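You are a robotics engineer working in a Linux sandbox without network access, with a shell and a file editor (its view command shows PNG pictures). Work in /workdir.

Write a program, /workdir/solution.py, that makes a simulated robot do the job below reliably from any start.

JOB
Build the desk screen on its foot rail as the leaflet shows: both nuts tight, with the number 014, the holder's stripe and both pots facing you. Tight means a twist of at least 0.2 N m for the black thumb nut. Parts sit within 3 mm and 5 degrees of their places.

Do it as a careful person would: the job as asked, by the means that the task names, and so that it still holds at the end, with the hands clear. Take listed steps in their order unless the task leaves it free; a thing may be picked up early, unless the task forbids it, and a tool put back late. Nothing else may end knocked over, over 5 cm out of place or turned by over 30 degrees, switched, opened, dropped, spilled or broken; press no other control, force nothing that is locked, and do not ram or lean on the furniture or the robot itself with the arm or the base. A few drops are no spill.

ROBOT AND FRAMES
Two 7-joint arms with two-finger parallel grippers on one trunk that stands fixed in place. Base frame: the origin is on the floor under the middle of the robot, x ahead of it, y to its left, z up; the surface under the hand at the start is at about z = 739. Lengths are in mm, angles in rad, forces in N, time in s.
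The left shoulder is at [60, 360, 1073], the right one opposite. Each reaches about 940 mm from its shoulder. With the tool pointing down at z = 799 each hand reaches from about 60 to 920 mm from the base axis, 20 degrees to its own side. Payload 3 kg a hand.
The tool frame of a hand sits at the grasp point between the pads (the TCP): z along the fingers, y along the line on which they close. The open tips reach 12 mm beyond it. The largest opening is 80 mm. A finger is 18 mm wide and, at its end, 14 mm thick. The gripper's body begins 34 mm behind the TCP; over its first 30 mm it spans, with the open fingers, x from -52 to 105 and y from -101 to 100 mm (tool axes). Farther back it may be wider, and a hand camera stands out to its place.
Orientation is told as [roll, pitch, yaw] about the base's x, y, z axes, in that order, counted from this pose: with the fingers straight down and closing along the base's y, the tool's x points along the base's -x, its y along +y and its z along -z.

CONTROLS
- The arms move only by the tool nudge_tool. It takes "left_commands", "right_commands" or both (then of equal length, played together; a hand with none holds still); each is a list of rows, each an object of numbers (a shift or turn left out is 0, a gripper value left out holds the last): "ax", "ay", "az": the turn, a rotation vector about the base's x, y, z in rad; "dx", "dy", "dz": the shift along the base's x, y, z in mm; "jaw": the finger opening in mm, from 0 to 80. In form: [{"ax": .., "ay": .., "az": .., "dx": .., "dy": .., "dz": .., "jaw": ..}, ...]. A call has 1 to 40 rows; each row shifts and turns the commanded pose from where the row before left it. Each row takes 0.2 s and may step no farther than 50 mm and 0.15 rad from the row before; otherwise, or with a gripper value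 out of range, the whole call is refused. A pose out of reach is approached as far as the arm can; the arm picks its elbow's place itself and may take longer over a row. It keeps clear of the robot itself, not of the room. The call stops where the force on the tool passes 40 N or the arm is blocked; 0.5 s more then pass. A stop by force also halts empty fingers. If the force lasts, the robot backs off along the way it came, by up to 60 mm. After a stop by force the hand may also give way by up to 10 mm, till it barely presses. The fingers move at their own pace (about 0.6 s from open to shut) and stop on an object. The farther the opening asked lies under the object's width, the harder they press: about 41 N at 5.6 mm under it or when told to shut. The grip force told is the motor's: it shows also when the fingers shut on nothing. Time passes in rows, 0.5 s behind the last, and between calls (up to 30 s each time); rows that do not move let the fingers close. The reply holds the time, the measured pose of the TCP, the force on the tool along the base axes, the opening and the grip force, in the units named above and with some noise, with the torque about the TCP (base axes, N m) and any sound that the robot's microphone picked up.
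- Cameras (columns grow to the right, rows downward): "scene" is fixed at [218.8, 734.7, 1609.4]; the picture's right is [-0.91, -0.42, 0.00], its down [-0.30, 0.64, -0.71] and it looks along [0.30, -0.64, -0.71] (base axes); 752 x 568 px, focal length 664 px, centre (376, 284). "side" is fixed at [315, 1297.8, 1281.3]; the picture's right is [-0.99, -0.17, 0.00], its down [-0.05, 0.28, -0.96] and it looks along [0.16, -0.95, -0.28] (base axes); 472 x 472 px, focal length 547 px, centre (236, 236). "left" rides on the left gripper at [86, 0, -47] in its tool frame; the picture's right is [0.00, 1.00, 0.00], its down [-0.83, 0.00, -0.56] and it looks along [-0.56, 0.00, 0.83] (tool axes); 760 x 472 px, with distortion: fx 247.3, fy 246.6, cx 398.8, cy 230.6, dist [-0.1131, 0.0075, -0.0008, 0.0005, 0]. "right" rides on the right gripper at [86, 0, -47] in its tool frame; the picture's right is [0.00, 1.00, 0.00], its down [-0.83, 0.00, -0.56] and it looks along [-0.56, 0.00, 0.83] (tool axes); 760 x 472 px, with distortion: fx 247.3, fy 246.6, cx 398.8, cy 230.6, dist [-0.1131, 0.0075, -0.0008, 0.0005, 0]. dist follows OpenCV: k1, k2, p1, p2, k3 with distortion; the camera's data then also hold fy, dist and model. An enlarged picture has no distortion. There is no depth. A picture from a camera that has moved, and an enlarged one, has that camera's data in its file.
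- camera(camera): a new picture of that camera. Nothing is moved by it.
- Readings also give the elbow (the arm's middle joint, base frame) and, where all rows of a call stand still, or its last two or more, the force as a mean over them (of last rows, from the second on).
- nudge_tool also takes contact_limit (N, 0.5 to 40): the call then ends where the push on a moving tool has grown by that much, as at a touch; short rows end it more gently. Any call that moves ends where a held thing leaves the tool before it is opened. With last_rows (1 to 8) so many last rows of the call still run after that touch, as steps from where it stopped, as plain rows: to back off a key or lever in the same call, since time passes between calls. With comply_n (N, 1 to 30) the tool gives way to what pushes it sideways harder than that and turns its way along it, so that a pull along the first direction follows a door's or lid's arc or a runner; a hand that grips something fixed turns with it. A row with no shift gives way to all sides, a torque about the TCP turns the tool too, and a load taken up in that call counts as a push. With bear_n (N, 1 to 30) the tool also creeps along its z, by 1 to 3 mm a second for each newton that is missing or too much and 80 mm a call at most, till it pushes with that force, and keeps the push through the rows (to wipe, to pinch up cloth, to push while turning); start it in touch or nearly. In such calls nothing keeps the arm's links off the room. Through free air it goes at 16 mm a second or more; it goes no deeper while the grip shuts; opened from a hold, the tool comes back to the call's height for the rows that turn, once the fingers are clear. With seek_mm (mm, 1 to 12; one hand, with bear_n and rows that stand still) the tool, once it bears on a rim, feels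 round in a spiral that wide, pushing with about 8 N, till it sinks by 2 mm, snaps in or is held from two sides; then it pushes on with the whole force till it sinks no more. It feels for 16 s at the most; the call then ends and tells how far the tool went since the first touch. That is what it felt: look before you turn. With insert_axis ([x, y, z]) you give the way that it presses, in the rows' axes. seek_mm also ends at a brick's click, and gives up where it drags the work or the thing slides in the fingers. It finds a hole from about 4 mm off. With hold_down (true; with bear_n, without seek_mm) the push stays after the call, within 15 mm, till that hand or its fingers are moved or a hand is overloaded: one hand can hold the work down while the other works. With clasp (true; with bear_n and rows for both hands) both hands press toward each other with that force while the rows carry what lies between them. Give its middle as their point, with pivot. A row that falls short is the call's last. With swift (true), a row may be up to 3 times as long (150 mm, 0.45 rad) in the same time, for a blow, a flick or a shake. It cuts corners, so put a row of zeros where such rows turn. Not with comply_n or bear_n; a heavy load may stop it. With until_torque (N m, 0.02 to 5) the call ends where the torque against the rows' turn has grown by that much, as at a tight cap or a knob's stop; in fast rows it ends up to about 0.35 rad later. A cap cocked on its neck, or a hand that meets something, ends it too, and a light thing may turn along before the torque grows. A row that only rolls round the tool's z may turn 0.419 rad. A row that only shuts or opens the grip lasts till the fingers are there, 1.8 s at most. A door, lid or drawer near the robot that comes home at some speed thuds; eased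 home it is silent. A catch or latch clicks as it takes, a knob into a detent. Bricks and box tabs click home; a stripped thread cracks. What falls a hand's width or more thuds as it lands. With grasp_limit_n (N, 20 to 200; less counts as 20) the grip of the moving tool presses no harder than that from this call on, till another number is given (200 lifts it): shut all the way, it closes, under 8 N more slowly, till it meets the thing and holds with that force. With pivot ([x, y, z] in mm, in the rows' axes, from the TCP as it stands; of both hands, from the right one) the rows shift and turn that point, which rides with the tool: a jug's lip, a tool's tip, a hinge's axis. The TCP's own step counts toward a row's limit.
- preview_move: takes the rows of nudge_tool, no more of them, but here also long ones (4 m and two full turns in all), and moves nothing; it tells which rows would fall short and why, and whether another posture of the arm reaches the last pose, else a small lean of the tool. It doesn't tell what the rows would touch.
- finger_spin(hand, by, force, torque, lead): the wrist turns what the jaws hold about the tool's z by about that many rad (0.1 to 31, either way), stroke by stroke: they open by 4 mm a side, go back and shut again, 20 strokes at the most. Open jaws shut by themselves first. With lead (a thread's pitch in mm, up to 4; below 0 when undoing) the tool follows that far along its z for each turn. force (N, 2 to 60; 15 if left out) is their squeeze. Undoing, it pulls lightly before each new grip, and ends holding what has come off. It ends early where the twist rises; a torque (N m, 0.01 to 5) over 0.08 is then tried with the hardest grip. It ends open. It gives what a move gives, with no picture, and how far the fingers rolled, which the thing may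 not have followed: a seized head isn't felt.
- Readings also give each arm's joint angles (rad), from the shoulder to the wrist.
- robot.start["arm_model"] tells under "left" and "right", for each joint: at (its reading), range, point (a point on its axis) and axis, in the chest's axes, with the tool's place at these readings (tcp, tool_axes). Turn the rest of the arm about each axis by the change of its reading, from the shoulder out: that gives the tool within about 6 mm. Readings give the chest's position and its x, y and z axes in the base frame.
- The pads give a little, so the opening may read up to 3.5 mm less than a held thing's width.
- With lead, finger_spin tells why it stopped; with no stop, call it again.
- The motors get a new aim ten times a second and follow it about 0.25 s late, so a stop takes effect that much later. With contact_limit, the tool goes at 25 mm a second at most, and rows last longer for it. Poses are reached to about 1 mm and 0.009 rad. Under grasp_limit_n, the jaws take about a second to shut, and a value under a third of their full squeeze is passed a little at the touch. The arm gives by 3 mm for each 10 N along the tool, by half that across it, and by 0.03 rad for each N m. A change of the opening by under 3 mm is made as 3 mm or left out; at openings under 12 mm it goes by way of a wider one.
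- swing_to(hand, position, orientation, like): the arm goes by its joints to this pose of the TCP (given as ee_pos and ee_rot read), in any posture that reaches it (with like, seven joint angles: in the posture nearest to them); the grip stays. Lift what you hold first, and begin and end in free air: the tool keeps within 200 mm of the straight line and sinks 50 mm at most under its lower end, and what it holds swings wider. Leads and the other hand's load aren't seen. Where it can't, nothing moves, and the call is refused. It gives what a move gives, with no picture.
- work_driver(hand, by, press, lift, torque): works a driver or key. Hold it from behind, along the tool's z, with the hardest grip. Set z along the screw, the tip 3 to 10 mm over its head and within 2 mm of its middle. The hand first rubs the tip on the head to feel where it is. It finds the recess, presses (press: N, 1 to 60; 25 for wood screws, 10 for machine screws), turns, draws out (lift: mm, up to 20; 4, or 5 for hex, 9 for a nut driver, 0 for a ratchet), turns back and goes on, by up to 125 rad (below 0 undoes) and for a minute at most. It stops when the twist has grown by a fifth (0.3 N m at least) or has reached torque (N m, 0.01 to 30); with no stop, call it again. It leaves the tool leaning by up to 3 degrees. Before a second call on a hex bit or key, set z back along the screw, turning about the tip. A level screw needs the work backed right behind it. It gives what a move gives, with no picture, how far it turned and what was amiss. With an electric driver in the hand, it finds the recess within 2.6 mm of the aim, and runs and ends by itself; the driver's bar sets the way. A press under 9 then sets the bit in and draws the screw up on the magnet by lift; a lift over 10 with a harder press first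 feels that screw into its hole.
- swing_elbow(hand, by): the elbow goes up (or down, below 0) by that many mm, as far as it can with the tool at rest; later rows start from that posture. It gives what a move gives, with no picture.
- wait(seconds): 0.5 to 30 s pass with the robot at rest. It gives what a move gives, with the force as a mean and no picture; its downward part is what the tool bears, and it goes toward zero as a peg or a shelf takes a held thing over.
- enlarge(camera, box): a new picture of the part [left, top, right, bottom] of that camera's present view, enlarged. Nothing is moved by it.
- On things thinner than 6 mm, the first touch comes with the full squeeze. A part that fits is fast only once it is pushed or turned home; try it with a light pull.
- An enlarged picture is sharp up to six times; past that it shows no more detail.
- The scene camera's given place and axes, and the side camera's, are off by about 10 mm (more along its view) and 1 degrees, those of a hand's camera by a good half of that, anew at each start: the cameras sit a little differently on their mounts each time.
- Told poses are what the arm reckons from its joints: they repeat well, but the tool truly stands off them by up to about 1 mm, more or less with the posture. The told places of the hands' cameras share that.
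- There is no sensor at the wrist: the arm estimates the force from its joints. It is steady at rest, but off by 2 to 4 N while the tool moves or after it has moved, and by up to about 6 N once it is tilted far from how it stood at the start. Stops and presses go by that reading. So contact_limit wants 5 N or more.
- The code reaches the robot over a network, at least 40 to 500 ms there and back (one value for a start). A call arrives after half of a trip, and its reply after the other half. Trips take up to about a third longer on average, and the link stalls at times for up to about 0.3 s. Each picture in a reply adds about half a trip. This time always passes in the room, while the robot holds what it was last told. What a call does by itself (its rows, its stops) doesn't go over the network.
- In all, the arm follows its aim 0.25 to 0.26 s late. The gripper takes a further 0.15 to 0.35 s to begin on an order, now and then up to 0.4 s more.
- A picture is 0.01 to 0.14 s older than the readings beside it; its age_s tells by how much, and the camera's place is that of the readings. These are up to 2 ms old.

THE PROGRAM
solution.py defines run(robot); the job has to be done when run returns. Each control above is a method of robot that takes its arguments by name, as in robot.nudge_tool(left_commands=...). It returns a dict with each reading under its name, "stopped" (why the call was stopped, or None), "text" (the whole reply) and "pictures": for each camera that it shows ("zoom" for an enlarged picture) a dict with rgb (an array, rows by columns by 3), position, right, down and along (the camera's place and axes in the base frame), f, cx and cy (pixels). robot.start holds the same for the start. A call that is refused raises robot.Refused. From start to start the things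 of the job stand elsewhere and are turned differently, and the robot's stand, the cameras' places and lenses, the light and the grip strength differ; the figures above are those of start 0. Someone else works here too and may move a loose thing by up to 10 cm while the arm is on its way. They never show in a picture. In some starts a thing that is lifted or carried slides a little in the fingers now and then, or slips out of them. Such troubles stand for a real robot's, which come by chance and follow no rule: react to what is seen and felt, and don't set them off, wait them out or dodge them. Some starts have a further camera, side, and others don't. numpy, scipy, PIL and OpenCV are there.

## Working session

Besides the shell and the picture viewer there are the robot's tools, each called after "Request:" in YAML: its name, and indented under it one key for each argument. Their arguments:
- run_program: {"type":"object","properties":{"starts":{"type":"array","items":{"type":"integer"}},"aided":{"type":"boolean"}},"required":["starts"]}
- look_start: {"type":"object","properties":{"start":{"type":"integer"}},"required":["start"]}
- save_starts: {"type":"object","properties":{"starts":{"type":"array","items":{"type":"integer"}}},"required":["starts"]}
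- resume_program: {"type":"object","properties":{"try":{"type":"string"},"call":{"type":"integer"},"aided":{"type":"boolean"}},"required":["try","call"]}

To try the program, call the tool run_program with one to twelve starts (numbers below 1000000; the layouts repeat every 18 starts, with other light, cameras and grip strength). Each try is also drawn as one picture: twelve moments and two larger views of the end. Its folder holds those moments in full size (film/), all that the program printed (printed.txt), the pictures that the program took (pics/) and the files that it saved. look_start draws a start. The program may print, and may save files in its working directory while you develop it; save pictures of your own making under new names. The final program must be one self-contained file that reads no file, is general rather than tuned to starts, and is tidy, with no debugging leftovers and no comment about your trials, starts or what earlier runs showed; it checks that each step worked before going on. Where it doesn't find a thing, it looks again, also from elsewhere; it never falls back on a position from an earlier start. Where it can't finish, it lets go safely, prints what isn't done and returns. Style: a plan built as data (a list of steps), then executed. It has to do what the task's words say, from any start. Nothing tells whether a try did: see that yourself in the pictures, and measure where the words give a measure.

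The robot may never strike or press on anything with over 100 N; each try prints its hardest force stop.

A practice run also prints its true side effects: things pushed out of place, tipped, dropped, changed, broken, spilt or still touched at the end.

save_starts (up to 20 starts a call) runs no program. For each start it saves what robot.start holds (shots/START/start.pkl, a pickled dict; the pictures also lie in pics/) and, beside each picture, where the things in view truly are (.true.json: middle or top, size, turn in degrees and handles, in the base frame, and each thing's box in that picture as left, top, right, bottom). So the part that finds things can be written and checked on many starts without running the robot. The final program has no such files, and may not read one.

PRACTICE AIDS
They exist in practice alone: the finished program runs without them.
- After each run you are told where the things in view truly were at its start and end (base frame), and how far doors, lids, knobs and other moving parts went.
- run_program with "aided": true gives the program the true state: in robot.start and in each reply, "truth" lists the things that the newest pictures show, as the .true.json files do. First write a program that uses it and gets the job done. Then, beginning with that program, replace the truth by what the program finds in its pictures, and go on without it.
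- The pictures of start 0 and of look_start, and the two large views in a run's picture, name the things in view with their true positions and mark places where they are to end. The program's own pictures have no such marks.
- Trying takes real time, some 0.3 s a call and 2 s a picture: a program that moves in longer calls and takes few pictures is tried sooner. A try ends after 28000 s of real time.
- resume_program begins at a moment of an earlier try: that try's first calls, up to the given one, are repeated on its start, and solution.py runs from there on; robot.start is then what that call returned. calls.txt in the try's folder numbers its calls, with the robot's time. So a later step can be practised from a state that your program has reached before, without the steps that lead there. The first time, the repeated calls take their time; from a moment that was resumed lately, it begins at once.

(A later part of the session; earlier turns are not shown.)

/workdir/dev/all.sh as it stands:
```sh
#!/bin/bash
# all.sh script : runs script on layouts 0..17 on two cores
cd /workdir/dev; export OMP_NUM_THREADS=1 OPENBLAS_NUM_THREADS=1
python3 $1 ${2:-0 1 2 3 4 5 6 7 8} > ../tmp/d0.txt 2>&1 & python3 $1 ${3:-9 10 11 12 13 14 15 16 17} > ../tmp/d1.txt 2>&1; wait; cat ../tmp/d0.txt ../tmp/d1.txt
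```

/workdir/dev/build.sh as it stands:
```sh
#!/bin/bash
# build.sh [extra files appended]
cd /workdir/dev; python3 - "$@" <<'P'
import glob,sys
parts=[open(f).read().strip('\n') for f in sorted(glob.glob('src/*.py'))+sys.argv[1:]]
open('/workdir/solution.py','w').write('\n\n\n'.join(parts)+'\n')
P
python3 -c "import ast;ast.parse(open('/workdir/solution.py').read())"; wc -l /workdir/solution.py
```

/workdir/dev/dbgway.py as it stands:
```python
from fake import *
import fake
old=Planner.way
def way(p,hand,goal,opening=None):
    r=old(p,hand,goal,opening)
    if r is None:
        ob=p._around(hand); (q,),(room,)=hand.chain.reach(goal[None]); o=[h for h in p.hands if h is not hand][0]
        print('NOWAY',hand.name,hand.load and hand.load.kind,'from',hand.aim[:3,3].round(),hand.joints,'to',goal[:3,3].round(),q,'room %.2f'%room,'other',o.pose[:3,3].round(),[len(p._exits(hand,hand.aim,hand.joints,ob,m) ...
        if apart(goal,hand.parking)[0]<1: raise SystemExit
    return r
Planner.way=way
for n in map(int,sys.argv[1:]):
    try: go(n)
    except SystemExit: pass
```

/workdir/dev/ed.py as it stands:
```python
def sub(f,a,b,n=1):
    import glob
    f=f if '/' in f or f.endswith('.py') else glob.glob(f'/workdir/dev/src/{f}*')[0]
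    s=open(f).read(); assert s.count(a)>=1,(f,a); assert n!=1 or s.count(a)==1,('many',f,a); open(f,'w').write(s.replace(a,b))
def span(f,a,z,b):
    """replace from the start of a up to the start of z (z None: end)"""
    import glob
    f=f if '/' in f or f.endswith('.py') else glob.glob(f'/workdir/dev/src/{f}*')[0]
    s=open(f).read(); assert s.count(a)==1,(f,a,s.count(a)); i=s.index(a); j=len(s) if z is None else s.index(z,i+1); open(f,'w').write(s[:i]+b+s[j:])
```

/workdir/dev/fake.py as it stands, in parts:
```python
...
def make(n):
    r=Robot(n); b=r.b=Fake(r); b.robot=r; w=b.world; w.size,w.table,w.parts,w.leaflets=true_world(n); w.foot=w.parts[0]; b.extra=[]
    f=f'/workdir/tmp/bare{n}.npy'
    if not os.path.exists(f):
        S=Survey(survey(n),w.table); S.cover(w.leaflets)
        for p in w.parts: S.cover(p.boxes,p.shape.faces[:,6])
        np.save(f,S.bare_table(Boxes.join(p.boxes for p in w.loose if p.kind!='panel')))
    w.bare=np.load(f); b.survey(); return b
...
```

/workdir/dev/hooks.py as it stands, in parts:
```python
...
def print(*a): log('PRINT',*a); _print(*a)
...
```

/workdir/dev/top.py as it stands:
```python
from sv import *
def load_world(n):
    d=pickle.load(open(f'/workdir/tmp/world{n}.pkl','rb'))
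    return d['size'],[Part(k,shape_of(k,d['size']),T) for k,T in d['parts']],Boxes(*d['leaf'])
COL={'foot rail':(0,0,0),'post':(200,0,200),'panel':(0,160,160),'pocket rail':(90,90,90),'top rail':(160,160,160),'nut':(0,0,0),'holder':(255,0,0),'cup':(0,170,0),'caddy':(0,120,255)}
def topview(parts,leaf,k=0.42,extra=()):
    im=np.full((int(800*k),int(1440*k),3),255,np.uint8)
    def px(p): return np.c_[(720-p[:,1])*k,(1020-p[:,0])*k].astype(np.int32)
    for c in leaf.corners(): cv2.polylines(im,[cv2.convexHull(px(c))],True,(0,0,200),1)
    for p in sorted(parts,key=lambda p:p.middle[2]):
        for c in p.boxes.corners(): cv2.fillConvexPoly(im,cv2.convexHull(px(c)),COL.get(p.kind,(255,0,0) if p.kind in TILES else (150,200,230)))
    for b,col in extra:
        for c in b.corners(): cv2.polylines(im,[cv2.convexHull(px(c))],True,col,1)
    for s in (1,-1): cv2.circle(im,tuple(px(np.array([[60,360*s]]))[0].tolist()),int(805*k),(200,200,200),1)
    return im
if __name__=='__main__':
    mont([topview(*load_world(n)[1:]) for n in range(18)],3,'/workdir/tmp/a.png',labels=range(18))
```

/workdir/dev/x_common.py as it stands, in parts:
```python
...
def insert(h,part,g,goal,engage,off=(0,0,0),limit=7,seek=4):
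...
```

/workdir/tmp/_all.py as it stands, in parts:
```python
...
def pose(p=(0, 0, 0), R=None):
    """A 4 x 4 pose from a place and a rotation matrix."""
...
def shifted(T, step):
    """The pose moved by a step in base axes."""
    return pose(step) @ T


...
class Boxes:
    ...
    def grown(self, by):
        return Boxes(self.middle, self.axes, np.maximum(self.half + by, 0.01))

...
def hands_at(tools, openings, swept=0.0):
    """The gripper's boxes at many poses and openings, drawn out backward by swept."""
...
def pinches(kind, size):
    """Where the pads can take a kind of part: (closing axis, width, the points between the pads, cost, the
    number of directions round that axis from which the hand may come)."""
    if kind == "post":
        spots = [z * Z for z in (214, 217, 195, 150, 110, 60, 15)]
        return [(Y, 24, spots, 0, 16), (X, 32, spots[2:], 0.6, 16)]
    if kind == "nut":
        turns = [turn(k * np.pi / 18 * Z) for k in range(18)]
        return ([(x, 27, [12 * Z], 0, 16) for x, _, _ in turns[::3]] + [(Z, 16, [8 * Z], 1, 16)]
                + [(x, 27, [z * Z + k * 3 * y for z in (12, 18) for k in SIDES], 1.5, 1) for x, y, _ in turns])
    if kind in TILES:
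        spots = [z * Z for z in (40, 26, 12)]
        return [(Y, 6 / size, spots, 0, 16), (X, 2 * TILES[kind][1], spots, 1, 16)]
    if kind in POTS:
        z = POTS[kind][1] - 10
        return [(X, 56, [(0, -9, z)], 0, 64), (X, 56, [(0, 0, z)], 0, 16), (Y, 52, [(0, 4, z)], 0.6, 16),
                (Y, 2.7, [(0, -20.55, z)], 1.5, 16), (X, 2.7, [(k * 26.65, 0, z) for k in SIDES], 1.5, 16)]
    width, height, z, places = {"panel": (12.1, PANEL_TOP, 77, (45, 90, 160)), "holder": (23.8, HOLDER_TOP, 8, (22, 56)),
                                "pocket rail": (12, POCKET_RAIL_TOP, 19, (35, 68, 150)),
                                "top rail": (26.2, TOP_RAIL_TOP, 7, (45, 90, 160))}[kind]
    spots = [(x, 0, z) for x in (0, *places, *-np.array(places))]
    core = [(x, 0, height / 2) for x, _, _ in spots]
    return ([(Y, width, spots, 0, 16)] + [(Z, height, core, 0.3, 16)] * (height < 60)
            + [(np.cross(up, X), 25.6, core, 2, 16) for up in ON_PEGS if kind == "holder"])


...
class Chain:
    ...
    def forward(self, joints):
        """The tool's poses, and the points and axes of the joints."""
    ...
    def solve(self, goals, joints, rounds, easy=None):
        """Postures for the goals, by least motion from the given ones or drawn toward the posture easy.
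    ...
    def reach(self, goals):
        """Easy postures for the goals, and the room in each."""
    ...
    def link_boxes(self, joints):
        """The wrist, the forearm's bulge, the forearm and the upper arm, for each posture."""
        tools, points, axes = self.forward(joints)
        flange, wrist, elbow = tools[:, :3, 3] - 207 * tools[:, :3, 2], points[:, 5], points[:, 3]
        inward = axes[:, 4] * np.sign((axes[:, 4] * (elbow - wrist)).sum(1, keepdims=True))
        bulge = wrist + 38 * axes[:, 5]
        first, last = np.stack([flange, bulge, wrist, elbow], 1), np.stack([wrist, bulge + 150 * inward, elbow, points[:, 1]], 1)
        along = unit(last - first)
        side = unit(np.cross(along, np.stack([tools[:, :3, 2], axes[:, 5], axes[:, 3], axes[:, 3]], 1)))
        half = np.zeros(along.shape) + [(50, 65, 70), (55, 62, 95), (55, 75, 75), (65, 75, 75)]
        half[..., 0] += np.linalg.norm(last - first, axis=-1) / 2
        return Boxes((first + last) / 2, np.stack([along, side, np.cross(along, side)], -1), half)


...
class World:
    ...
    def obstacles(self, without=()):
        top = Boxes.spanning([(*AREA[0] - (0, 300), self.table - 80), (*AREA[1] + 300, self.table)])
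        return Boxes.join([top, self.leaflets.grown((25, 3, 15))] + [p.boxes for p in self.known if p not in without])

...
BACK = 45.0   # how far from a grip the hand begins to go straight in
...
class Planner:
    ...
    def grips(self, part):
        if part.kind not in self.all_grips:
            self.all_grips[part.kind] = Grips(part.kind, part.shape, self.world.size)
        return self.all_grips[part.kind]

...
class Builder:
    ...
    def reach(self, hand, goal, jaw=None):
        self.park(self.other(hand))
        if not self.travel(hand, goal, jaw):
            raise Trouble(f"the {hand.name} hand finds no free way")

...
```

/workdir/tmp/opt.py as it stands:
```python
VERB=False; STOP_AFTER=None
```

```bash
cd /workdir/dev; cat > /tmp/t.py <<'E'
import sys; sys.path.insert(0,'/workdir/dev')
from fake import *
b=make(10); p=b.planner; w=b.world; c=[x for x in w.parts if x.kind=='caddy'][0]; g=p.grips(c)
print(c.pose,w.leaflets.middle, w.size)
T=c.pose@g.tools; m=np.nonzero(T[:,2,2]<-.3)[0]; ob=w.obstacles([c])
gaps=hands_at(T[m],g.widths[m]+8,BACK).gaps(ob,25.).reshape(-1,10)
r=[h.chain.reach(T[m])[1] for h in b.hands]
for i,k in enumerate(m):
    if T[k,0,2]>0.1 and T[k,2,0]>0 or max(r[0][i],r[1][i])>-.5: print(g.widths[k].round(),T[k,:3,2],'cam z %.1f'%T[k,2,0],gaps[i,:6].min().round(),gaps[i,6:].min().round(),'%.2f %.2f'%(r[0][i],r[1][i]))
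E
OMP_NUM_THREADS=1 python3 /tmp/t.py
```

```text
[[   0.36   -0.93    0.    905.74]
 [   0.93    0.36    0.   -118.44]
 [   0.      0.      1.    744.2 ]
 [   0.      0.      0.      1.  ]] [[956.6  425.31 882.06]] 0.9768392650536365
55.0 [ 0.78 -0.3  -0.56] cam z 0.8 15.0 4.0 -1.00 0.09
55.0 [ 0.78 -0.3  -0.56] cam z -0.8 15.0 -41.0 -1.00 0.12
55.0 [ 0.72 -0.28 -0.63] cam z 0.8 15.0 10.0 -1.00 0.05
55.0 [ 0.72 -0.28 -0.63] cam z -0.8 15.0 -31.0 -1.00 0.07
55.0 [ 0.66 -0.25 -0.71] cam z 0.7 15.0 16.0 -1.00 -0.08
55.0 [ 0.66 -0.25 -0.71] cam z -0.7 15.0 -21.0 -1.00 -0.07
55.0 [ 0.59 -0.23 -0.77] cam z 0.6 15.0 22.0 -1.00 -1.00
55.0 [ 0.52 -0.2  -0.83] cam z 0.6 15.0 25.0 -1.00 -1.00
55.0 [ 0.44 -0.17 -0.88] cam z 0.5 15.0 25.0 -1.00 -1.00
55.0 [ 0.36 -0.14 -0.92] cam z 0.4 16.0 25.0 -1.00 -1.00
55.0 [ 0.27 -0.1  -0.96] cam z 0.3 16.0 25.0 -1.00 -1.00
55.0 [ 0.18 -0.07 -0.98] cam z 0.2 17.0 25.0 -1.00 -1.00
55.0 [ 0.86 -0.33 -0.38] cam z 0.9 16.0 -9.0 -1.00 0.16
55.0 [ 0.86 -0.33 -0.38] cam z -0.9 16.0 -58.0 -1.00 0.13
55.0 [ 0.66 -0.25 -0.71] cam z 0.7 15.0 16.0 -1.00 0.08
55.0 [ 0.66 -0.25 -0.71] cam z -0.7 15.0 -24.0 -1.00 0.09
55.0 [ 0.36 -0.14 -0.92] cam z 0.4 16.0 25.0 -1.00 -1.00
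51.0 [ 0.33  0.86 -0.38] cam z 0.9 16.0 -16.0 -1.00 -1.00
51.0 [ 0.25  0.66 -0.71] cam z 0.7 15.0 2.0 -1.00 -1.00
51.0 [ 0.14  0.36 -0.92] cam z 0.4 16.0 20.0 -1.00 -1.00
3.0 [ 0.25  0.66 -0.71] cam z 0.7 15.0 11.0 -1.00 -1.00
3.0 [ 0.14  0.36 -0.92] cam z 0.4 16.0 20.0 -1.00 -1.00
3.0 [ 0.36 -0.14 -0.92] cam z 0.4 16.0 25.0 -1.00 -1.00
3.0 [ 0.36 -0.14 -0.92] cam z 0.4 16.0 25.0 -1.00 -1.00
```

```bash
cd /workdir/dev; cat >> /tmp/t.py <<'E'
print('====')
h=b.hands[1]
for i,k in enumerate(m):
    if r[1][i]>0 and T[k,2,0]>0:
        q,_=h.chain.reach(T[k][None]); ends=np.array([T[k],T[k]@pose(-BACK*Z),shifted(T[k],BACK*Z)]); qq,room=h.chain.solve(ends,np.tile(q,(3,1)),8)
        L=h.chain.link_boxes(qq); print(T[k,:3,2],q,room,'\n  table',L.gaps(ob[:1],25.),'\n  fixed',L.gaps(w.obstacles(w.loose)[1:],25.),'\n  other',L.gaps(b.hands[0].parked.grown(45),25.),h.chain.forward(q)[1][0,5])
E
OMP_NUM_THREADS=1 python3 /tmp/t.py | sed -n '/====/,$p'
```

```text
====
[ 0.78 -0.3  -0.56] [[ 0.45  1.5  -0.37  0.64 -0.86  0.48 -1.55]] [0.09 0.47 0.29] 
  table [25.   -7.27 25.   25.   25.   25.   25.   25.   25.   25.   25.   25.  ] 
  fixed [ 25.   -28.05  21.98  25.    25.    -7.29  25.    25.    25.     7.61  25.    25.  ] 
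  other [25. 25. 25. 25. 25. 25. 25. 25. 25. 25. 25. 25.] [ 717.07 -139.93  889.98]
[ 0.72 -0.28 -0.63] [[ 0.43  1.51 -0.33  0.6  -0.68  0.51 -1.74]] [0.05 0.49 0.27] 
  table [25.   -5.64 25.   25.   25.   25.   25.   25.   25.   25.   25.   25.  ] 
  fixed [25.   -7.58 25.   25.   25.   -5.76 25.   25.   25.   11.71 25.   25.  ] 
  other [25. 25. 25. 25. 25. 25. 25. 25. 25. 25. 25. 25.] [ 718.8  -139.24  893.16]
[ 0.86 -0.33 -0.38] [[ 0.5   1.48 -0.42  0.71 -1.25  0.52 -1.14]] [0.16 0.45 0.33] 
  table [ 7.03 -7.68 25.   25.   22.45 23.85 25.   25.   25.   25.   25.   25.  ] 
  fixed [ 25.   -29.83  21.45  25.    23.09 -12.35  25.    25.    25.     9.31  25.    25.  ] 
  other [25. 25. 25. 25. 25. 25. 25. 25. 25. 25. 25. 25.] [ 709.07 -128.11  886.14]
[ 0.66 -0.25 -0.71] [[ 0.42  1.48 -0.27  0.63 -0.57  0.55 -1.88]] [0.08 0.5  0.28] 
  table [25.    6.05 25.   25.   25.   25.   25.   25.   25.   25.   25.   25.  ] 
  fixed [25.   -0.06 25.   25.   25.   22.82 25.   25.   25.   25.   25.   25.  ] 
  other [25. 25. 25. 25. 25. 25. 25. 25. 25. 25. 25. 25.] [ 719.18 -136.27  901.11]
```

```bash
cd /workdir/dev; cat > /tmp/e.py <<'E'
import sys; sys.path.insert(0,'/workdir/dev')
from ed import *
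sub('40','(55, 62, 95)','(55, 48, 95)')
sub('27','(X, 56, [(0, 0, z)], 0, 16)','(X, 56, [(0, 0, z), (0, 9, z)], 0, 32)')
E
python3 /tmp/e.py; ./build.sh hooks.py ../tmp/opt.py; timeout 570 ./all.sh dbgway.py "10" "16"
```

```text
2330 /workdir/solution.py
LAYOUT 10
  caddy       caddy       r w55 tilt 45>45 at [ 0. 11. 29.] cost 15.0 to [ 431. -410.] up [0. 0. 1.]
  right post  post        r w31 tilt 23>68 at [  0.   6. 148.] cost 13.1 SEAT
  cpu 75 sim 1543 swings 316
LAYOUT 16
  left post   post        r w22 tilt 45>45 at [ -4.   0. 182.] cost 8.1 SEAT
  right post  post        r w22 tilt 0>0 at [ 3.  0. 14.] cost 15.9 to [ 555. -440.] up [1. 0. 0.]
  right post  post        r w22 tilt 23>68 at [  3.   0. 181.] cost 10.1 SEAT
  right nut   nut         l w25 tilt 23>23 at [ 1. -1. 18.] cost 14.2 to [391. 299.] up [0. 0. 1.]
  caddy       caddy       r w52 tilt 28>28 at [  0. -10.  28.] cost 8.7 SEAT
  cpu 61 sim 1490 swings 304
```

Request:
run_program:
  starts: [19,22,24,25,27,28,29,30,31,33,34,35]
  aided: true

```text
start 19: the program ran to its end; ended at 1541 s after 796 calls; force stops 0; side effects: none; picture: runs/028_start19/film.png
truly, at the start (base frame, mm): grooved post middle [591.0, -45.0, 868.0], turned -119.0 degrees; grooved post middle [750.0, -389.0, 881.0], turned 3.0 degrees; cloth panel middle [687.0, 422.0, 799.0], turned 3.0 degrees; cloth panel middle [690.0, 351.0, 799.0], turned 3.0 degrees; pocket rail middle [540.0, 20.0, 758.0], turned -100.0 degrees; green pen cup middle [354.0, -418.0, 781.0], turned -63.0 degrees; orange clip caddy middle [522.0, -466.0, 762.0], turned 128.0 degrees; top rail middle [491.0, 59.0, 750.0], turned -96.0 degrees; blue number holder middle [598.0, 58.0, 756.0], turned -94.0 degrees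; figure zero tile middle [431.0, 194.0, 773.0], turned -104.0 degrees; figure one tile middle [417.0, 135.0, 773.0], turned -104.0 degrees; figure four tile middle [447.0, 258.0, 773.0], turned -104.0 degrees; black thumb nut middle [483.0, -224.0, 751.0], turned 74.0 degrees; black thumb nut middle [360.0, -253.0, 751.0], turned 64.0 degrees; tile stand middle [431.0, 194.0, 750.0], turned -104.0 degrees; panel stand middle [688.0, 386.0, 759.0], turned -87.0 degrees
truly, at the end (base frame, mm): grooved post middle [693.0, 205.0, 885.0], turned -102.0 degrees; grooved post middle [624.0, -205.0, 885.0], turned 78.0 degrees; cloth panel middle [658.0, 0.0, 807.0], turned -99.0 degrees; cloth panel middle [658.0, 0.0, 934.0], turned -99.0 degrees; pocket rail middle [653.0, 1.0, 871.0], turned -99.0 degrees; green pen cup middle [354.0, -418.0, 781.0], turned -63.0 degrees; orange clip caddy middle [522.0, -466.0, 762.0], turned 128.0 degrees; top rail middle [659.0, 0.0, 990.0], turned -99.0 degrees; blue number holder middle [635.0, 120.0, 756.0], turned -92.0 degrees; figure zero tile middle [431.0, 194.0, 773.0], turned -104.0 degrees; figure one tile middle [417.0, 135.0, 773.0], turned -104.0 degrees; figure four tile middle [447.0, 258.0, 773.0], turned -104.0 degrees; black thumb nut middle [693.0, 205.0, 1005.0], turned -79.0 degrees; black thumb nut middle [624.0, -205.0, 1005.0], turned -65.0 degrees
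lower panel: the holder isn't under the hand
holder: there is no way to move the holder
holder: there is no way to move the holder
holder: there is no way to move the holder
holder: there is no way to move the holder
holder: there is no way to move the holder
holder: there is no way to move the holder
holder: there is no way to move the holder
holder: there is no way to move the holder
holder: there is no way to move the holder
Not done: holder, tile 0, tile 1, tile 4, caddy, cup

start 22: the program ran to its end; ended at 2868 s after 1472 calls; force stops 0; side effects: none; picture: runs/028_start22/film.png
truly, at the start (base frame, mm): grooved post middle [442.0, -432.0, 870.0], turned 161.0 degrees; grooved post middle [587.0, -538.0, 870.0], turned -87.0 degrees; cloth panel middle [612.0, 294.0, 802.0], turned -10.0 degrees; cloth panel middle [600.0, 225.0, 802.0], turned -10.0 degrees; pocket rail middle [515.0, -35.0, 761.0], turned -107.0 degrees; green pen cup middle [316.0, -464.0, 783.0], turned -46.0 degrees; orange clip caddy middle [785.0, -410.0, 765.0], turned -131.0 degrees; top rail middle [397.0, -99.0, 753.0], turned -97.0 degrees; blue number holder middle [325.0, -150.0, 764.0], turned -99.0 degrees; figure zero tile middle [357.0, 83.0, 776.0], turned -104.0 degrees; figure one tile middle [342.0, 25.0, 776.0], turned -104.0 degrees; figure four tile middle [372.0, 147.0, 776.0], turned -104.0 degrees; black thumb nut middle [678.0, -340.0, 754.0], turned -63.0 degrees; black thumb nut middle [735.0, -252.0, 754.0], turned -68.0 degrees; panel stand middle [606.0, 259.0, 762.0], turned -100.0 degrees; desk screen leaflet middle [925.0, 251.0, 869.0], turned -98.0 degrees
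truly, at the end (base frame, mm): grooved post middle [565.0, -280.0, 886.0], turned -100.0 degrees; grooved post middle [615.0, 128.0, 886.0], turned -99.0 degrees; cloth panel middle [590.0, -76.0, 810.0], turned -97.0 degrees; cloth panel middle [590.0, -76.0, 935.0], turned -97.0 degrees; pocket rail middle [585.0, -75.0, 872.0], turned -97.0 degrees; green pen cup middle [316.0, -464.0, 783.0], turned -46.0 degrees; orange clip caddy middle [785.0, -410.0, 765.0], turned -131.0 degrees; top rail middle [590.0, -76.0, 990.0], turned -97.0 degrees; blue number holder middle [591.0, -75.0, 1000.0], turned -97.0 degrees; figure zero tile middle [596.0, -35.0, 1027.0], turned -97.0 degrees; figure one tile middle [591.0, -74.0, 1027.0], turned 83.0 degrees; figure four tile middle [373.0, 146.0, 776.0], turned -104.0 degrees; black thumb nut middle [615.0, 128.0, 1005.0], turned 131.0 degrees; black thumb nut middle [565.0, -280.0, 1005.0], turned -61.0 degrees
left post: the post has slipped out of the fingers
holder: the holder has slipped out of the fingers
tile 1: the tile 1 isn't where it was
tile 1: no tile 1 is in sight
tile 1: no tile 1 is in sight
tile 1: no tile 1 is in sight
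tile 1: the tile 1 isn't where it was
tile 1: no tile 1 is in sight
tile 1: no tile 1 is in sight
tile 1: no tile 1 is in sight
tile 1: no tile 1 is in sight
Not done: tile 1, tile 4, caddy, cup

start 24: the program ran to its end; ended at 2641 s after 1427 calls; force stops 0; side effects: none; picture: runs/028_start24/film.png
truly, at the start (base frame, mm): grooved post middle [352.0, -285.0, 863.0], turned -7.0 degrees; grooved post middle [443.0, -450.0, 863.0], turned 128.0 degrees; cloth panel middle [538.0, 380.0, 798.0], turned -27.0 degrees; cloth panel middle [508.0, 321.0, 798.0], turned -27.0 degrees; pocket rail middle [493.0, -4.0, 760.0], turned 71.0 degrees; green pen cup middle [720.0, -88.0, 781.0], turned 112.0 degrees; orange clip caddy middle [593.0, -140.0, 763.0], turned 158.0 degrees; top rail middle [383.0, -21.0, 752.0], turned -92.0 degrees; blue number holder middle [447.0, -277.0, 758.0], turned -66.0 degrees; figure zero tile middle [321.0, 87.0, 774.0], turned -88.0 degrees; figure one tile middle [322.0, 30.0, 774.0], turned -88.0 degrees; figure four tile middle [319.0, 149.0, 774.0], turned -88.0 degrees; black thumb nut middle [479.0, -389.0, 753.0], turned -5.0 degrees; black thumb nut middle [378.0, -466.0, 753.0], turned 84.0 degrees; post board middle [567.0, -364.0, 760.0], turned -96.0 degrees; panel stand middle [523.0, 351.0, 761.0], turned -117.0 degrees
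truly, at the end (base frame, mm): grooved post middle [538.0, -195.0, 878.0], turned 82.0 degrees; grooved post middle [576.0, 193.0, 878.0], turned -98.0 degrees; cloth panel middle [557.0, -1.0, 806.0], turned -95.0 degrees; cloth panel middle [557.0, -1.0, 924.0], turned -95.0 degrees; pocket rail middle [551.0, 0.0, 865.0], turned -95.0 degrees; green pen cup middle [673.0, -346.0, 781.0], turned 85.0 degrees; orange clip caddy middle [733.0, -186.0, 772.0], turned -41.0 degrees; top rail middle [557.0, -2.0, 977.0], turned -95.0 degrees; blue number holder middle [557.0, -1.0, 986.0], turned -96.0 degrees; figure zero tile middle [363.0, 93.0, 757.0], turned -88.0 degrees; figure one tile middle [336.0, 30.0, 774.0], turned -88.0 degrees; figure four tile middle [332.0, 149.0, 774.0], turned -88.0 degrees; black thumb nut middle [576.0, 192.0, 991.0], turned 67.0 degrees; black thumb nut middle [538.0, -194.0, 991.0], turned 172.0 degrees
lower panel: the caddy isn't under the hand
lower panel: the caddy has slipped out of the fingers
tile 0: the tile 0 has slipped out of the fingers
tile 0: the tile 0 has slipped out of the fingers
tile 0: the tile 0 isn't where it was
tile 0: there is no way to move the tile 0
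tile 0: the tile 0 isn't where it was
tile 0: there is no way to move the tile 0
tile 0: there is no way to move the tile 0
tile 0: there is no way to move the tile 0
tile 0: the tile 0 isn't where it was
Not done: tile 0, tile 1, tile 4, caddy, cup

start 25: the program ran to its end; ended at 2069 s after 1101 calls; force stops 0; side effects: none; picture: runs/028_start25/film.png
truly, at the start (base frame, mm): grooved post middle [668.0, -155.0, 865.0], turned 157.0 degrees; grooved post middle [469.0, -454.0, 865.0], turned 123.0 degrees; cloth panel middle [440.0, 449.0, 792.0], turned 14.0 degrees; cloth panel middle [458.0, 377.0, 792.0], turned 14.0 degrees; pocket rail middle [471.0, 62.0, 749.0], turned -77.0 degrees; green pen cup middle [671.0, -42.0, 773.0], turned 46.0 degrees; orange clip caddy middle [808.0, -96.0, 754.0], turned -142.0 degrees; top rail middle [395.0, -14.0, 741.0], turned -80.0 degrees; blue number holder middle [364.0, -183.0, 753.0], turned -83.0 degrees; figure zero tile middle [306.0, 93.0, 765.0], turned -84.0 degrees; figure one tile middle [313.0, 29.0, 765.0], turned -84.0 degrees; figure four tile middle [298.0, 161.0, 765.0], turned -84.0 degrees; black thumb nut middle [521.0, -180.0, 742.0], turned 79.0 degrees; black thumb nut middle [642.0, -459.0, 742.0], turned 162.0 degrees; post board middle [690.0, -319.0, 749.0], turned -79.0 degrees; panel stand middle [449.0, 413.0, 750.0], turned -76.0 degrees
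truly, at the end (base frame, mm): grooved post middle [619.0, -187.0, 882.0], turned -81.0 degrees; grooved post middle [538.0, 239.0, 882.0], turned -81.0 degrees; cloth panel middle [578.0, 26.0, 933.0], turned -79.0 degrees; cloth panel middle [578.0, 26.0, 801.0], turned -79.0 degrees; pocket rail middle [573.0, 25.0, 867.0], turned -79.0 degrees; green pen cup middle [563.0, -84.0, 837.0], turned -79.0 degrees; orange clip caddy middle [522.0, 124.0, 857.0], turned -79.0 degrees; top rail middle [578.0, 27.0, 992.0], turned -79.0 degrees; blue number holder middle [579.0, 27.0, 1002.0], turned -79.0 degrees; figure zero tile middle [573.0, 69.0, 1031.0], turned -79.0 degrees; figure one tile middle [578.0, 27.0, 1031.0], turned -79.0 degrees; figure four tile middle [587.0, -14.0, 1031.0], turned -79.0 degrees; black thumb nut middle [619.0, -187.0, 1008.0], turned 48.0 degrees; black thumb nut middle [538.0, 239.0, 1008.0], turned 112.0 degrees
The desk screen is built.

start 27: the program ran to its end; ended at 2729 s after 1460 calls; force stops 0; side effects: none; picture: runs/028_start27/film.png
truly, at the start (base frame, mm): grooved post middle [564.0, -303.0, 870.0], turned -89.0 degrees; grooved post middle [686.0, -196.0, 870.0], turned -24.0 degrees; cloth panel middle [515.0, 560.0, 802.0], turned 20.0 degrees; cloth panel middle [539.0, 495.0, 802.0], turned 20.0 degrees; pocket rail middle [579.0, 3.0, 762.0], turned 98.0 degrees; green pen cup middle [721.0, 116.0, 784.0], turned 96.0 degrees; orange clip caddy middle [861.0, -287.0, 766.0], turned 155.0 degrees; top rail middle [483.0, 166.0, 754.0], turned -82.0 degrees; blue number holder middle [423.0, 46.0, 765.0], turned -90.0 degrees; figure zero tile middle [370.0, 291.0, 777.0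], turned -67.0 degrees; figure one tile middle [393.0, 237.0, 777.0], turned -67.0 degrees; figure four tile middle [345.0, 351.0, 777.0], turned -67.0 degrees; black thumb nut middle [655.0, -269.0, 755.0], turned -80.0 degrees; black thumb nut middle [444.0, -81.0, 755.0], turned 75.0 degrees; post board middle [739.0, -160.0, 762.0], turned -79.0 degrees; holder rest middle [409.0, 69.0, 755.0], turned -84.0 degrees
truly, at the end (base frame, mm): grooved post middle [587.0, 384.0, 886.0], turned -81.0 degrees; grooved post middle [665.0, -15.0, 886.0], turned 98.0 degrees; cloth panel middle [626.0, 184.0, 810.0], turned -79.0 degrees; cloth panel middle [626.0, 185.0, 934.0], turned -79.0 degrees; pocket rail middle [620.0, 183.0, 872.0], turned -79.0 degrees; green pen cup middle [554.0, -170.0, 784.0], turned -34.0 degrees; orange clip caddy middle [861.0, -287.0, 766.0], turned 155.0 degrees; top rail middle [626.0, 184.0, 988.0], turned -79.0 degrees; blue number holder middle [627.0, 184.0, 998.0], turned -79.0 degrees; figure zero tile middle [619.0, 222.0, 1025.0], turned -79.0 degrees; figure one tile middle [627.0, 184.0, 1025.0], turned -79.0 degrees; figure four tile middle [858.0, -490.0, 750.0], turned -86.0 degrees; black thumb nut middle [665.0, -15.0, 1003.0], turned 177.0 degrees; black thumb nut middle [587.0, 384.0, 1003.0], turned -66.0 degrees
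right nut: the nut doesn't go in
right nut: the nut doesn't go in
tile 4: the tile 4 has slipped out of the fingers
tile 4: there is no way to move the tile 4
tile 4: there is no way to move the tile 4
tile 4: there is no way to move the tile 4
tile 4: there is no way to move the tile 4
tile 4: there is no way to move the tile 4
tile 4: there is no way to move the tile 4
tile 4: there is no way to move the tile 4
tile 4: there is no way to move the tile 4
Not done: tile 4, caddy, cup

start 28: the program ran to its end; ended at 2154 s after 1152 calls; force stops 0; side effects: none; picture: runs/028_start28/film.png
truly, at the start (base frame, mm): grooved post middle [516.0, -326.0, 867.0], turned -53.0 degrees; grooved post middle [644.0, -564.0, 757.0], turned -1.0 degrees; cloth panel middle [640.0, 466.0, 799.0], turned -13.0 degrees; cloth panel middle [625.0, 399.0, 799.0], turned -13.0 degrees; pocket rail middle [747.0, 33.0, 760.0], turned -76.0 degrees; green pen cup middle [557.0, -247.0, 782.0], turned 119.0 degrees; orange clip caddy middle [902.0, -117.0, 764.0], turned 69.0 degrees; top rail middle [551.0, 75.0, 752.0], turned -101.0 degrees; blue number holder middle [440.0, -190.0, 763.0], turned 96.0 degrees; figure zero tile middle [451.0, 132.0, 774.0], turned -87.0 degrees; figure one tile middle [454.0, 73.0, 774.0], turned -87.0 degrees; figure four tile middle [449.0, 196.0, 774.0], turned -87.0 degrees; black thumb nut middle [747.0, -217.0, 753.0], turned 77.0 degrees; black thumb nut middle [517.0, -405.0, 753.0], turned 38.0 degrees; holder rest middle [457.0, -134.0, 753.0], turned -98.0 degrees; tile stand middle [451.0, 132.0, 752.0], turned -87.0 degrees
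truly, at the end (base frame, mm): grooved post middle [670.0, 239.0, 882.0], turned -94.0 degrees; grooved post middle [655.0, -162.0, 882.0], turned 86.0 degrees; cloth panel middle [662.0, 39.0, 930.0], turned -92.0 degrees; cloth panel middle [663.0, 39.0, 807.0], turned -92.0 degrees; pocket rail middle [657.0, 39.0, 869.0], turned -92.0 degrees; green pen cup middle [626.0, -58.0, 841.0], turned -92.0 degrees; orange clip caddy middle [632.0, 138.0, 859.0], turned -92.0 degrees; top rail middle [663.0, 39.0, 984.0], turned -92.0 degrees; blue number holder middle [662.0, 40.0, 993.0], turned -91.0 degrees; figure zero tile middle [663.0, 79.0, 1020.0], turned -91.0 degrees; figure one tile middle [663.0, 41.0, 1020.0], turned -91.0 degrees; figure four tile middle [662.0, 1.0, 1020.0], turned -92.0 degrees; black thumb nut middle [670.0, 239.0, 999.0], turned 151.0 degrees; black thumb nut middle [655.0, -162.0, 999.0], turned 123.0 degrees
right post: the post isn't where it was
The desk screen is built.

start 29: the program ran to its end; ended at 1954 s after 1038 calls; force stops 0; side effects: none; picture: runs/028_start29/film.png
truly, at the start (base frame, mm): grooved post middle [764.0, -197.0, 866.0], turned 0.0 degrees; grooved post middle [525.0, -430.0, 866.0], turned 53.0 degrees; cloth panel middle [688.0, 333.0, 797.0], turned -14.0 degrees; cloth panel middle [671.0, 265.0, 797.0], turned -14.0 degrees; pocket rail middle [621.0, -26.0, 756.0], turned -96.0 degrees; green pen cup middle [869.0, -136.0, 779.0], turned 46.0 degrees; orange clip caddy middle [444.0, -376.0, 760.0], turned -20.0 degrees; top rail middle [517.0, -51.0, 748.0], turned -92.0 degrees; blue number holder middle [399.0, -179.0, 753.0], turned -97.0 degrees; figure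 zero tile middle [452.0, 58.0, 772.0], turned -99.0 degrees; figure one tile middle [442.0, -2.0, 772.0], turned -99.0 degrees; figure four tile middle [462.0, 123.0, 772.0], turned -99.0 degrees; black thumb nut middle [617.0, -288.0, 749.0], turned 37.0 degrees; black thumb nut middle [551.0, -348.0, 749.0], turned -86.0 degrees; tile stand middle [452.0, 58.0, 749.0], turned -99.0 degrees; holder rest middle [446.0, -131.0, 749.0], turned -94.0 degrees
truly, at the end (base frame, mm): grooved post middle [680.0, -245.0, 883.0], turned 84.0 degrees; grooved post middle [710.0, 167.0, 883.0], turned 83.0 degrees; cloth panel middle [695.0, -39.0, 805.0], turned -94.0 degrees; cloth panel middle [695.0, -39.0, 932.0], turned -94.0 degrees; pocket rail middle [690.0, -38.0, 868.0], turned -94.0 degrees; green pen cup middle [654.0, -137.0, 840.0], turned -94.0 degrees; orange clip caddy middle [667.0, 65.0, 859.0], turned -94.0 degrees; top rail middle [695.0, -39.0, 987.0], turned -94.0 degrees; blue number holder middle [695.0, -38.0, 997.0], turned -94.0 degrees; figure zero tile middle [698.0, 2.0, 1025.0], turned -94.0 degrees; figure one tile middle [695.0, -37.0, 1025.0], turned -94.0 degrees; figure four tile middle [692.0, -78.0, 1025.0], turned -94.0 degrees; black thumb nut middle [680.0, -245.0, 1002.0], turned -37.0 degrees; black thumb nut middle [710.0, 167.0, 1002.0], turned -121.0 degrees
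left nut: there is no way to move the nut
The desk screen is built.

start 30: the program ran to its end; ended at 2140 s after 985 calls; force stops 0; side effects: none; picture: runs/028_start30/film.png
truly, at the start (base frame, mm): grooved post middle [585.0, -219.0, 864.0], turned 109.0 degrees; grooved post middle [671.0, -431.0, 864.0], turned -164.0 degrees; cloth panel middle [564.0, 460.0, 800.0], turned 12.0 degrees; cloth panel middle [578.0, 397.0, 800.0], turned 12.0 degrees; pocket rail middle [546.0, 57.0, 763.0], turned 89.0 degrees; green pen cup middle [617.0, -42.0, 784.0], turned -91.0 degrees; orange clip caddy middle [420.0, -289.0, 766.0], turned 88.0 degrees; top rail middle [486.0, 8.0, 755.0], turned -93.0 degrees; blue number holder middle [384.0, -104.0, 761.0], turned 87.0 degrees; figure zero tile middle [417.0, 120.0, 777.0], turned -81.0 degrees; figure one tile middle [425.0, 65.0, 777.0], turned -81.0 degrees; figure four tile middle [407.0, 180.0, 777.0], turned -81.0 degrees; black thumb nut middle [495.0, -386.0, 756.0], turned 45.0 degrees; black thumb nut middle [692.0, -102.0, 756.0], turned -109.0 degrees; post board middle [706.0, -333.0, 763.0], turned -90.0 degrees; panel stand middle [571.0, 428.0, 764.0], turned -78.0 degrees
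truly, at the end (base frame, mm): grooved post middle [664.0, 218.0, 879.0], turned 87.0 degrees; grooved post middle [662.0, -164.0, 879.0], turned -93.0 degrees; cloth panel middle [663.0, 27.0, 924.0], turned -90.0 degrees; cloth panel middle [663.0, 27.0, 808.0], turned -90.0 degrees; pocket rail middle [658.0, 27.0, 866.0], turned -90.0 degrees; green pen cup middle [617.0, -42.0, 784.0], turned -91.0 degrees; orange clip caddy middle [420.0, -289.0, 766.0], turned 88.0 degrees; top rail middle [663.0, 26.0, 976.0], turned -90.0 degrees; blue number holder middle [663.0, 26.0, 985.0], turned -90.0 degrees; figure zero tile middle [664.0, 63.0, 1010.0], turned -90.0 degrees; figure one tile middle [535.0, -96.0, 751.0], turned -22.0 degrees; figure four tile middle [411.0, 180.0, 777.0], turned -80.0 degrees; black thumb nut middle [662.0, -164.0, 990.0], turned -112.0 degrees; black thumb nut middle [664.0, 218.0, 990.0], turned 23.0 degrees
tile 0: the tile 0 isn't where it was
tile 1: the tile 1 has slipped out of the fingers
tile 1: there is no way to move the tile 1
tile 1: there is no way to move the tile 1
tile 1: there is no way to move the tile 1
tile 1: there is no way to move the tile 1
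tile 1: there is no way to move the tile 1
tile 1: there is no way to move the tile 1
tile 1: there is no way to move the tile 1
tile 1: there is no way to move the tile 1
Not done: tile 1, tile 4, caddy, cup

start 31: the program ran to its end; ended at 1884 s after 934 calls; force stops 0; side effects: none; picture: runs/028_start31/film.png
truly, at the start (base frame, mm): grooved post middle [343.0, -213.0, 870.0], turned 173.0 degrees; grooved post middle [666.0, -37.0, 870.0], turned 0.0 degrees; cloth panel middle [461.0, 529.0, 799.0], turned 10.0 degrees; cloth panel middle [473.0, 458.0, 799.0], turned 10.0 degrees; pocket rail middle [425.0, 77.0, 758.0], turned -81.0 degrees; green pen cup middle [491.0, -193.0, 781.0], turned -15.0 degrees; orange clip caddy middle [550.0, -388.0, 762.0], turned -95.0 degrees; top rail middle [679.0, 142.0, 749.0], turned -81.0 degrees; blue number holder middle [335.0, -64.0, 759.0], turned -91.0 degrees; figure zero tile middle [289.0, 266.0, 773.0], turned -92.0 degrees; figure one tile middle [288.0, 204.0, 773.0], turned -92.0 degrees; figure four tile middle [291.0, 333.0, 773.0], turned -92.0 degrees; black thumb nut middle [623.0, 95.0, 750.0], turned 90.0 degrees; black thumb nut middle [512.0, -283.0, 750.0], turned 30.0 degrees; post board middle [640.0, -225.0, 758.0], turned -84.0 degrees; panel stand middle [467.0, 494.0, 759.0], turned -80.0 degrees
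truly, at the end (base frame, mm): grooved post middle [579.0, -82.0, 886.0], turned -86.0 degrees; grooved post middle [533.0, 337.0, 886.0], turned -86.0 degrees; cloth panel middle [556.0, 127.0, 807.0], turned -84.0 degrees; cloth panel middle [556.0, 128.0, 936.0], turned -84.0 degrees; pocket rail middle [550.0, 127.0, 872.0], turned -84.0 degrees; green pen cup middle [533.0, 21.0, 843.0], turned -84.0 degrees; orange clip caddy middle [508.0, 226.0, 862.0], turned -84.0 degrees; top rail middle [556.0, 128.0, 993.0], turned 96.0 degrees; blue number holder middle [556.0, 129.0, 1003.0], turned -84.0 degrees; figure zero tile middle [552.0, 169.0, 1031.0], turned -84.0 degrees; figure one tile middle [556.0, 130.0, 1031.0], turned -84.0 degrees; figure four tile middle [561.0, 88.0, 1031.0], turned -84.0 degrees; black thumb nut middle [533.0, 337.0, 1008.0], turned -176.0 degrees; black thumb nut middle [579.0, -82.0, 1008.0], turned 82.0 degrees
The desk screen is built.

start 33: the program ran to its end; ended at 2042 s after 1111 calls; force stops 0; side effects: none; picture: runs/028_start33/film.png
truly, at the start (base frame, mm): grooved post middle [684.0, -271.0, 868.0], turned -3.0 degrees; grooved post middle [722.0, -364.0, 868.0], turned 87.0 degrees; cloth panel middle [522.0, 513.0, 797.0], turned 19.0 degrees; cloth panel middle [545.0, 444.0, 797.0], turned 19.0 degrees; pocket rail middle [483.0, 109.0, 755.0], turned -85.0 degrees; green pen cup middle [531.0, -190.0, 779.0], turned -49.0 degrees; orange clip caddy middle [714.0, -143.0, 759.0], turned -168.0 degrees; top rail middle [434.0, 37.0, 747.0], turned -85.0 degrees; blue number holder middle [366.0, -146.0, 756.0], turned -111.0 degrees; figure zero tile middle [363.0,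 163.0, 771.0], turned -80.0 degrees; figure one tile middle [374.0, 102.0, 771.0], turned -80.0 degrees; figure four tile middle [352.0, 230.0, 771.0], turned -80.0 degrees; black thumb nut middle [440.0, -261.0, 748.0], turned 78.0 degrees; black thumb nut middle [551.0, -68.0, 748.0], turned 25.0 degrees; post board middle [633.0, -314.0, 755.0], turned -82.0 degrees; holder rest middle [369.0, -38.0, 748.0], turned -85.0 degrees
truly, at the end (base frame, mm): grooved post middle [619.0, -119.0, 885.0], turned 93.0 degrees; grooved post middle [583.0, 305.0, 885.0], turned 92.0 degrees; cloth panel middle [601.0, 93.0, 936.0], turned -85.0 degrees; cloth panel middle [601.0, 92.0, 806.0], turned -85.0 degrees; pocket rail middle [595.0, 93.0, 871.0], turned -85.0 degrees; green pen cup middle [575.0, -14.0, 841.0], turned -85.0 degrees; orange clip caddy middle [555.0, 194.0, 861.0], turned -85.0 degrees; top rail middle [601.0, 93.0, 993.0], turned -85.0 degrees; blue number holder middle [601.0, 93.0, 1003.0], turned -85.0 degrees; figure zero tile middle [597.0, 134.0, 1032.0], turned -85.0 degrees; figure one tile middle [602.0, 94.0, 1032.0], turned -85.0 degrees; figure four tile middle [605.0, 52.0, 1032.0], turned -85.0 degrees; black thumb nut middle [583.0, 305.0, 1009.0], turned -137.0 degrees; black thumb nut middle [619.0, -119.0, 1009.0], turned 90.0 degrees
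The desk screen is built.

start 34: the program ran to its end; ended at 2270 s after 1173 calls; force stops 0; side effects: none; picture: runs/028_start34/film.png
truly, at the start (base frame, mm): grooved post middle [914.0, -351.0, 755.0], turned -45.0 degrees; grooved post middle [646.0, -374.0, 854.0], turned -9.0 degrees; cloth panel middle [477.0, 503.0, 791.0], turned 13.0 degrees; cloth panel middle [491.0, 440.0, 791.0], turned 13.0 degrees; pocket rail middle [595.0, 193.0, 754.0], turned -69.0 degrees; green pen cup middle [548.0, -264.0, 774.0], turned 61.0 degrees; orange clip caddy middle [680.0, -278.0, 757.0], turned -100.0 degrees; top rail middle [511.0, 49.0, 746.0], turned -76.0 degrees; blue number holder middle [476.0, -106.0, 757.0], turned -71.0 degrees; figure zero tile middle [423.0, 106.0, 768.0], turned -66.0 degrees; figure one tile middle [446.0, 55.0, 768.0], turned -66.0 degrees; figure four tile middle [399.0, 161.0, 768.0], turned -66.0 degrees; black thumb nut middle [846.0, 37.0, 747.0], turned -163.0 degrees; black thumb nut middle [826.0, -382.0, 747.0], turned -74.0 degrees; tile stand middle [423.0, 106.0, 747.0], turned -66.0 degrees; holder rest middle [476.0, -106.0, 747.0], turned -71.0 degrees
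truly, at the end (base frame, mm): grooved post middle [732.0, -74.0, 869.0], turned -78.0 degrees; grooved post middle [634.0, 292.0, 869.0], turned 102.0 degrees; cloth panel middle [683.0, 109.0, 914.0], turned -75.0 degrees; cloth panel middle [683.0, 109.0, 799.0], turned -75.0 degrees; pocket rail middle [678.0, 107.0, 856.0], turned -75.0 degrees; green pen cup middle [678.0, 11.0, 830.0], turned -75.0 degrees; orange clip caddy middle [628.0, 189.0, 847.0], turned -75.0 degrees; top rail middle [683.0, 110.0, 965.0], turned -75.0 degrees; blue number holder middle [683.0, 109.0, 974.0], turned -75.0 degrees; figure zero tile middle [674.0, 145.0, 999.0], turned -74.0 degrees; figure one tile middle [683.0, 110.0, 999.0], turned -75.0 degrees; figure four tile middle [693.0, 73.0, 999.0], turned -75.0 degrees; black thumb nut middle [634.0, 292.0, 979.0], turned -132.0 degrees; black thumb nut middle [732.0, -74.0, 979.0], turned -140.0 degrees
caddy: the caddy isn't where it was
cup: the right arm stopped: stopped (right hand): the held thing left the tool; the commanded pose is now the measured one
cup: the cup has slipped out of the fingers
The desk screen is built.

start 35: the program ran to its end; ended at 2386 s after 1321 calls; force stops 0; side effects: none; picture: runs/028_start35/film.png
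truly, at the start (base frame, mm): grooved post middle [706.0, -221.0, 859.0], turned -57.0 degrees; grooved post middle [388.0, -232.0, 859.0], turned -20.0 degrees; cloth panel middle [722.0, 354.0, 794.0], turned -26.0 degrees; cloth panel middle [693.0, 295.0, 794.0], turned -26.0 degrees; pocket rail middle [569.0, 62.0, 756.0], turned -111.0 degrees; green pen cup middle [505.0, -432.0, 777.0], turned -62.0 degrees; orange clip caddy middle [387.0, -334.0, 760.0], turned -81.0 degrees; top rail middle [471.0, 9.0, 748.0], turned -106.0 degrees; blue number holder middle [395.0, -4.0, 759.0], turned -110.0 degrees; figure zero tile middle [449.0, 178.0, 770.0], turned -103.0 degrees; figure one tile middle [436.0, 122.0, 770.0], turned -103.0 degrees; figure four tile middle [462.0, 237.0, 770.0], turned -103.0 degrees; black thumb nut middle [443.0, -254.0, 749.0], turned 134.0 degrees; black thumb nut middle [594.0, -152.0, 749.0], turned 111.0 degrees; panel stand middle [707.0, 325.0, 757.0], turned -116.0 degrees; tile stand middle [449.0, 178.0, 749.0], turned -103.0 degrees
truly, at the end (base frame, mm): grooved post middle [607.0, -217.0, 874.0], turned -106.0 degrees; grooved post middle [701.0, 158.0, 874.0], turned -106.0 degrees; cloth panel middle [654.0, -30.0, 802.0], turned -104.0 degrees; cloth panel middle [654.0, -30.0, 920.0], turned -104.0 degrees; pocket rail middle [649.0, -28.0, 861.0], turned -104.0 degrees; green pen cup middle [600.0, -113.0, 834.0], turned -104.0 degrees; orange clip caddy middle [645.0, 70.0, 851.0], turned -104.0 degrees; top rail middle [654.0, -30.0, 972.0], turned -104.0 degrees; blue number holder middle [655.0, -30.0, 981.0], turned -104.0 degrees; figure zero tile middle [664.0, 7.0, 1007.0], turned -104.0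 degrees; figure one tile middle [655.0, -29.0, 1007.0], turned -104.0 degrees; figure four tile middle [646.0, -67.0, 1007.0], turned -105.0 degrees; black thumb nut middle [701.0, 158.0, 986.0], turned 59.0 degrees; black thumb nut middle [607.0, -217.0, 986.0], turned -57.0 degrees
tile 4: the tile 4 isn't where it was
caddy: the left arm stopped: stopped in row 8 (left hand): the force on the tool changed by as much as was asked; the commanded pose now lies on the row's line, as far along as the tool got
The desk screen is built.
```

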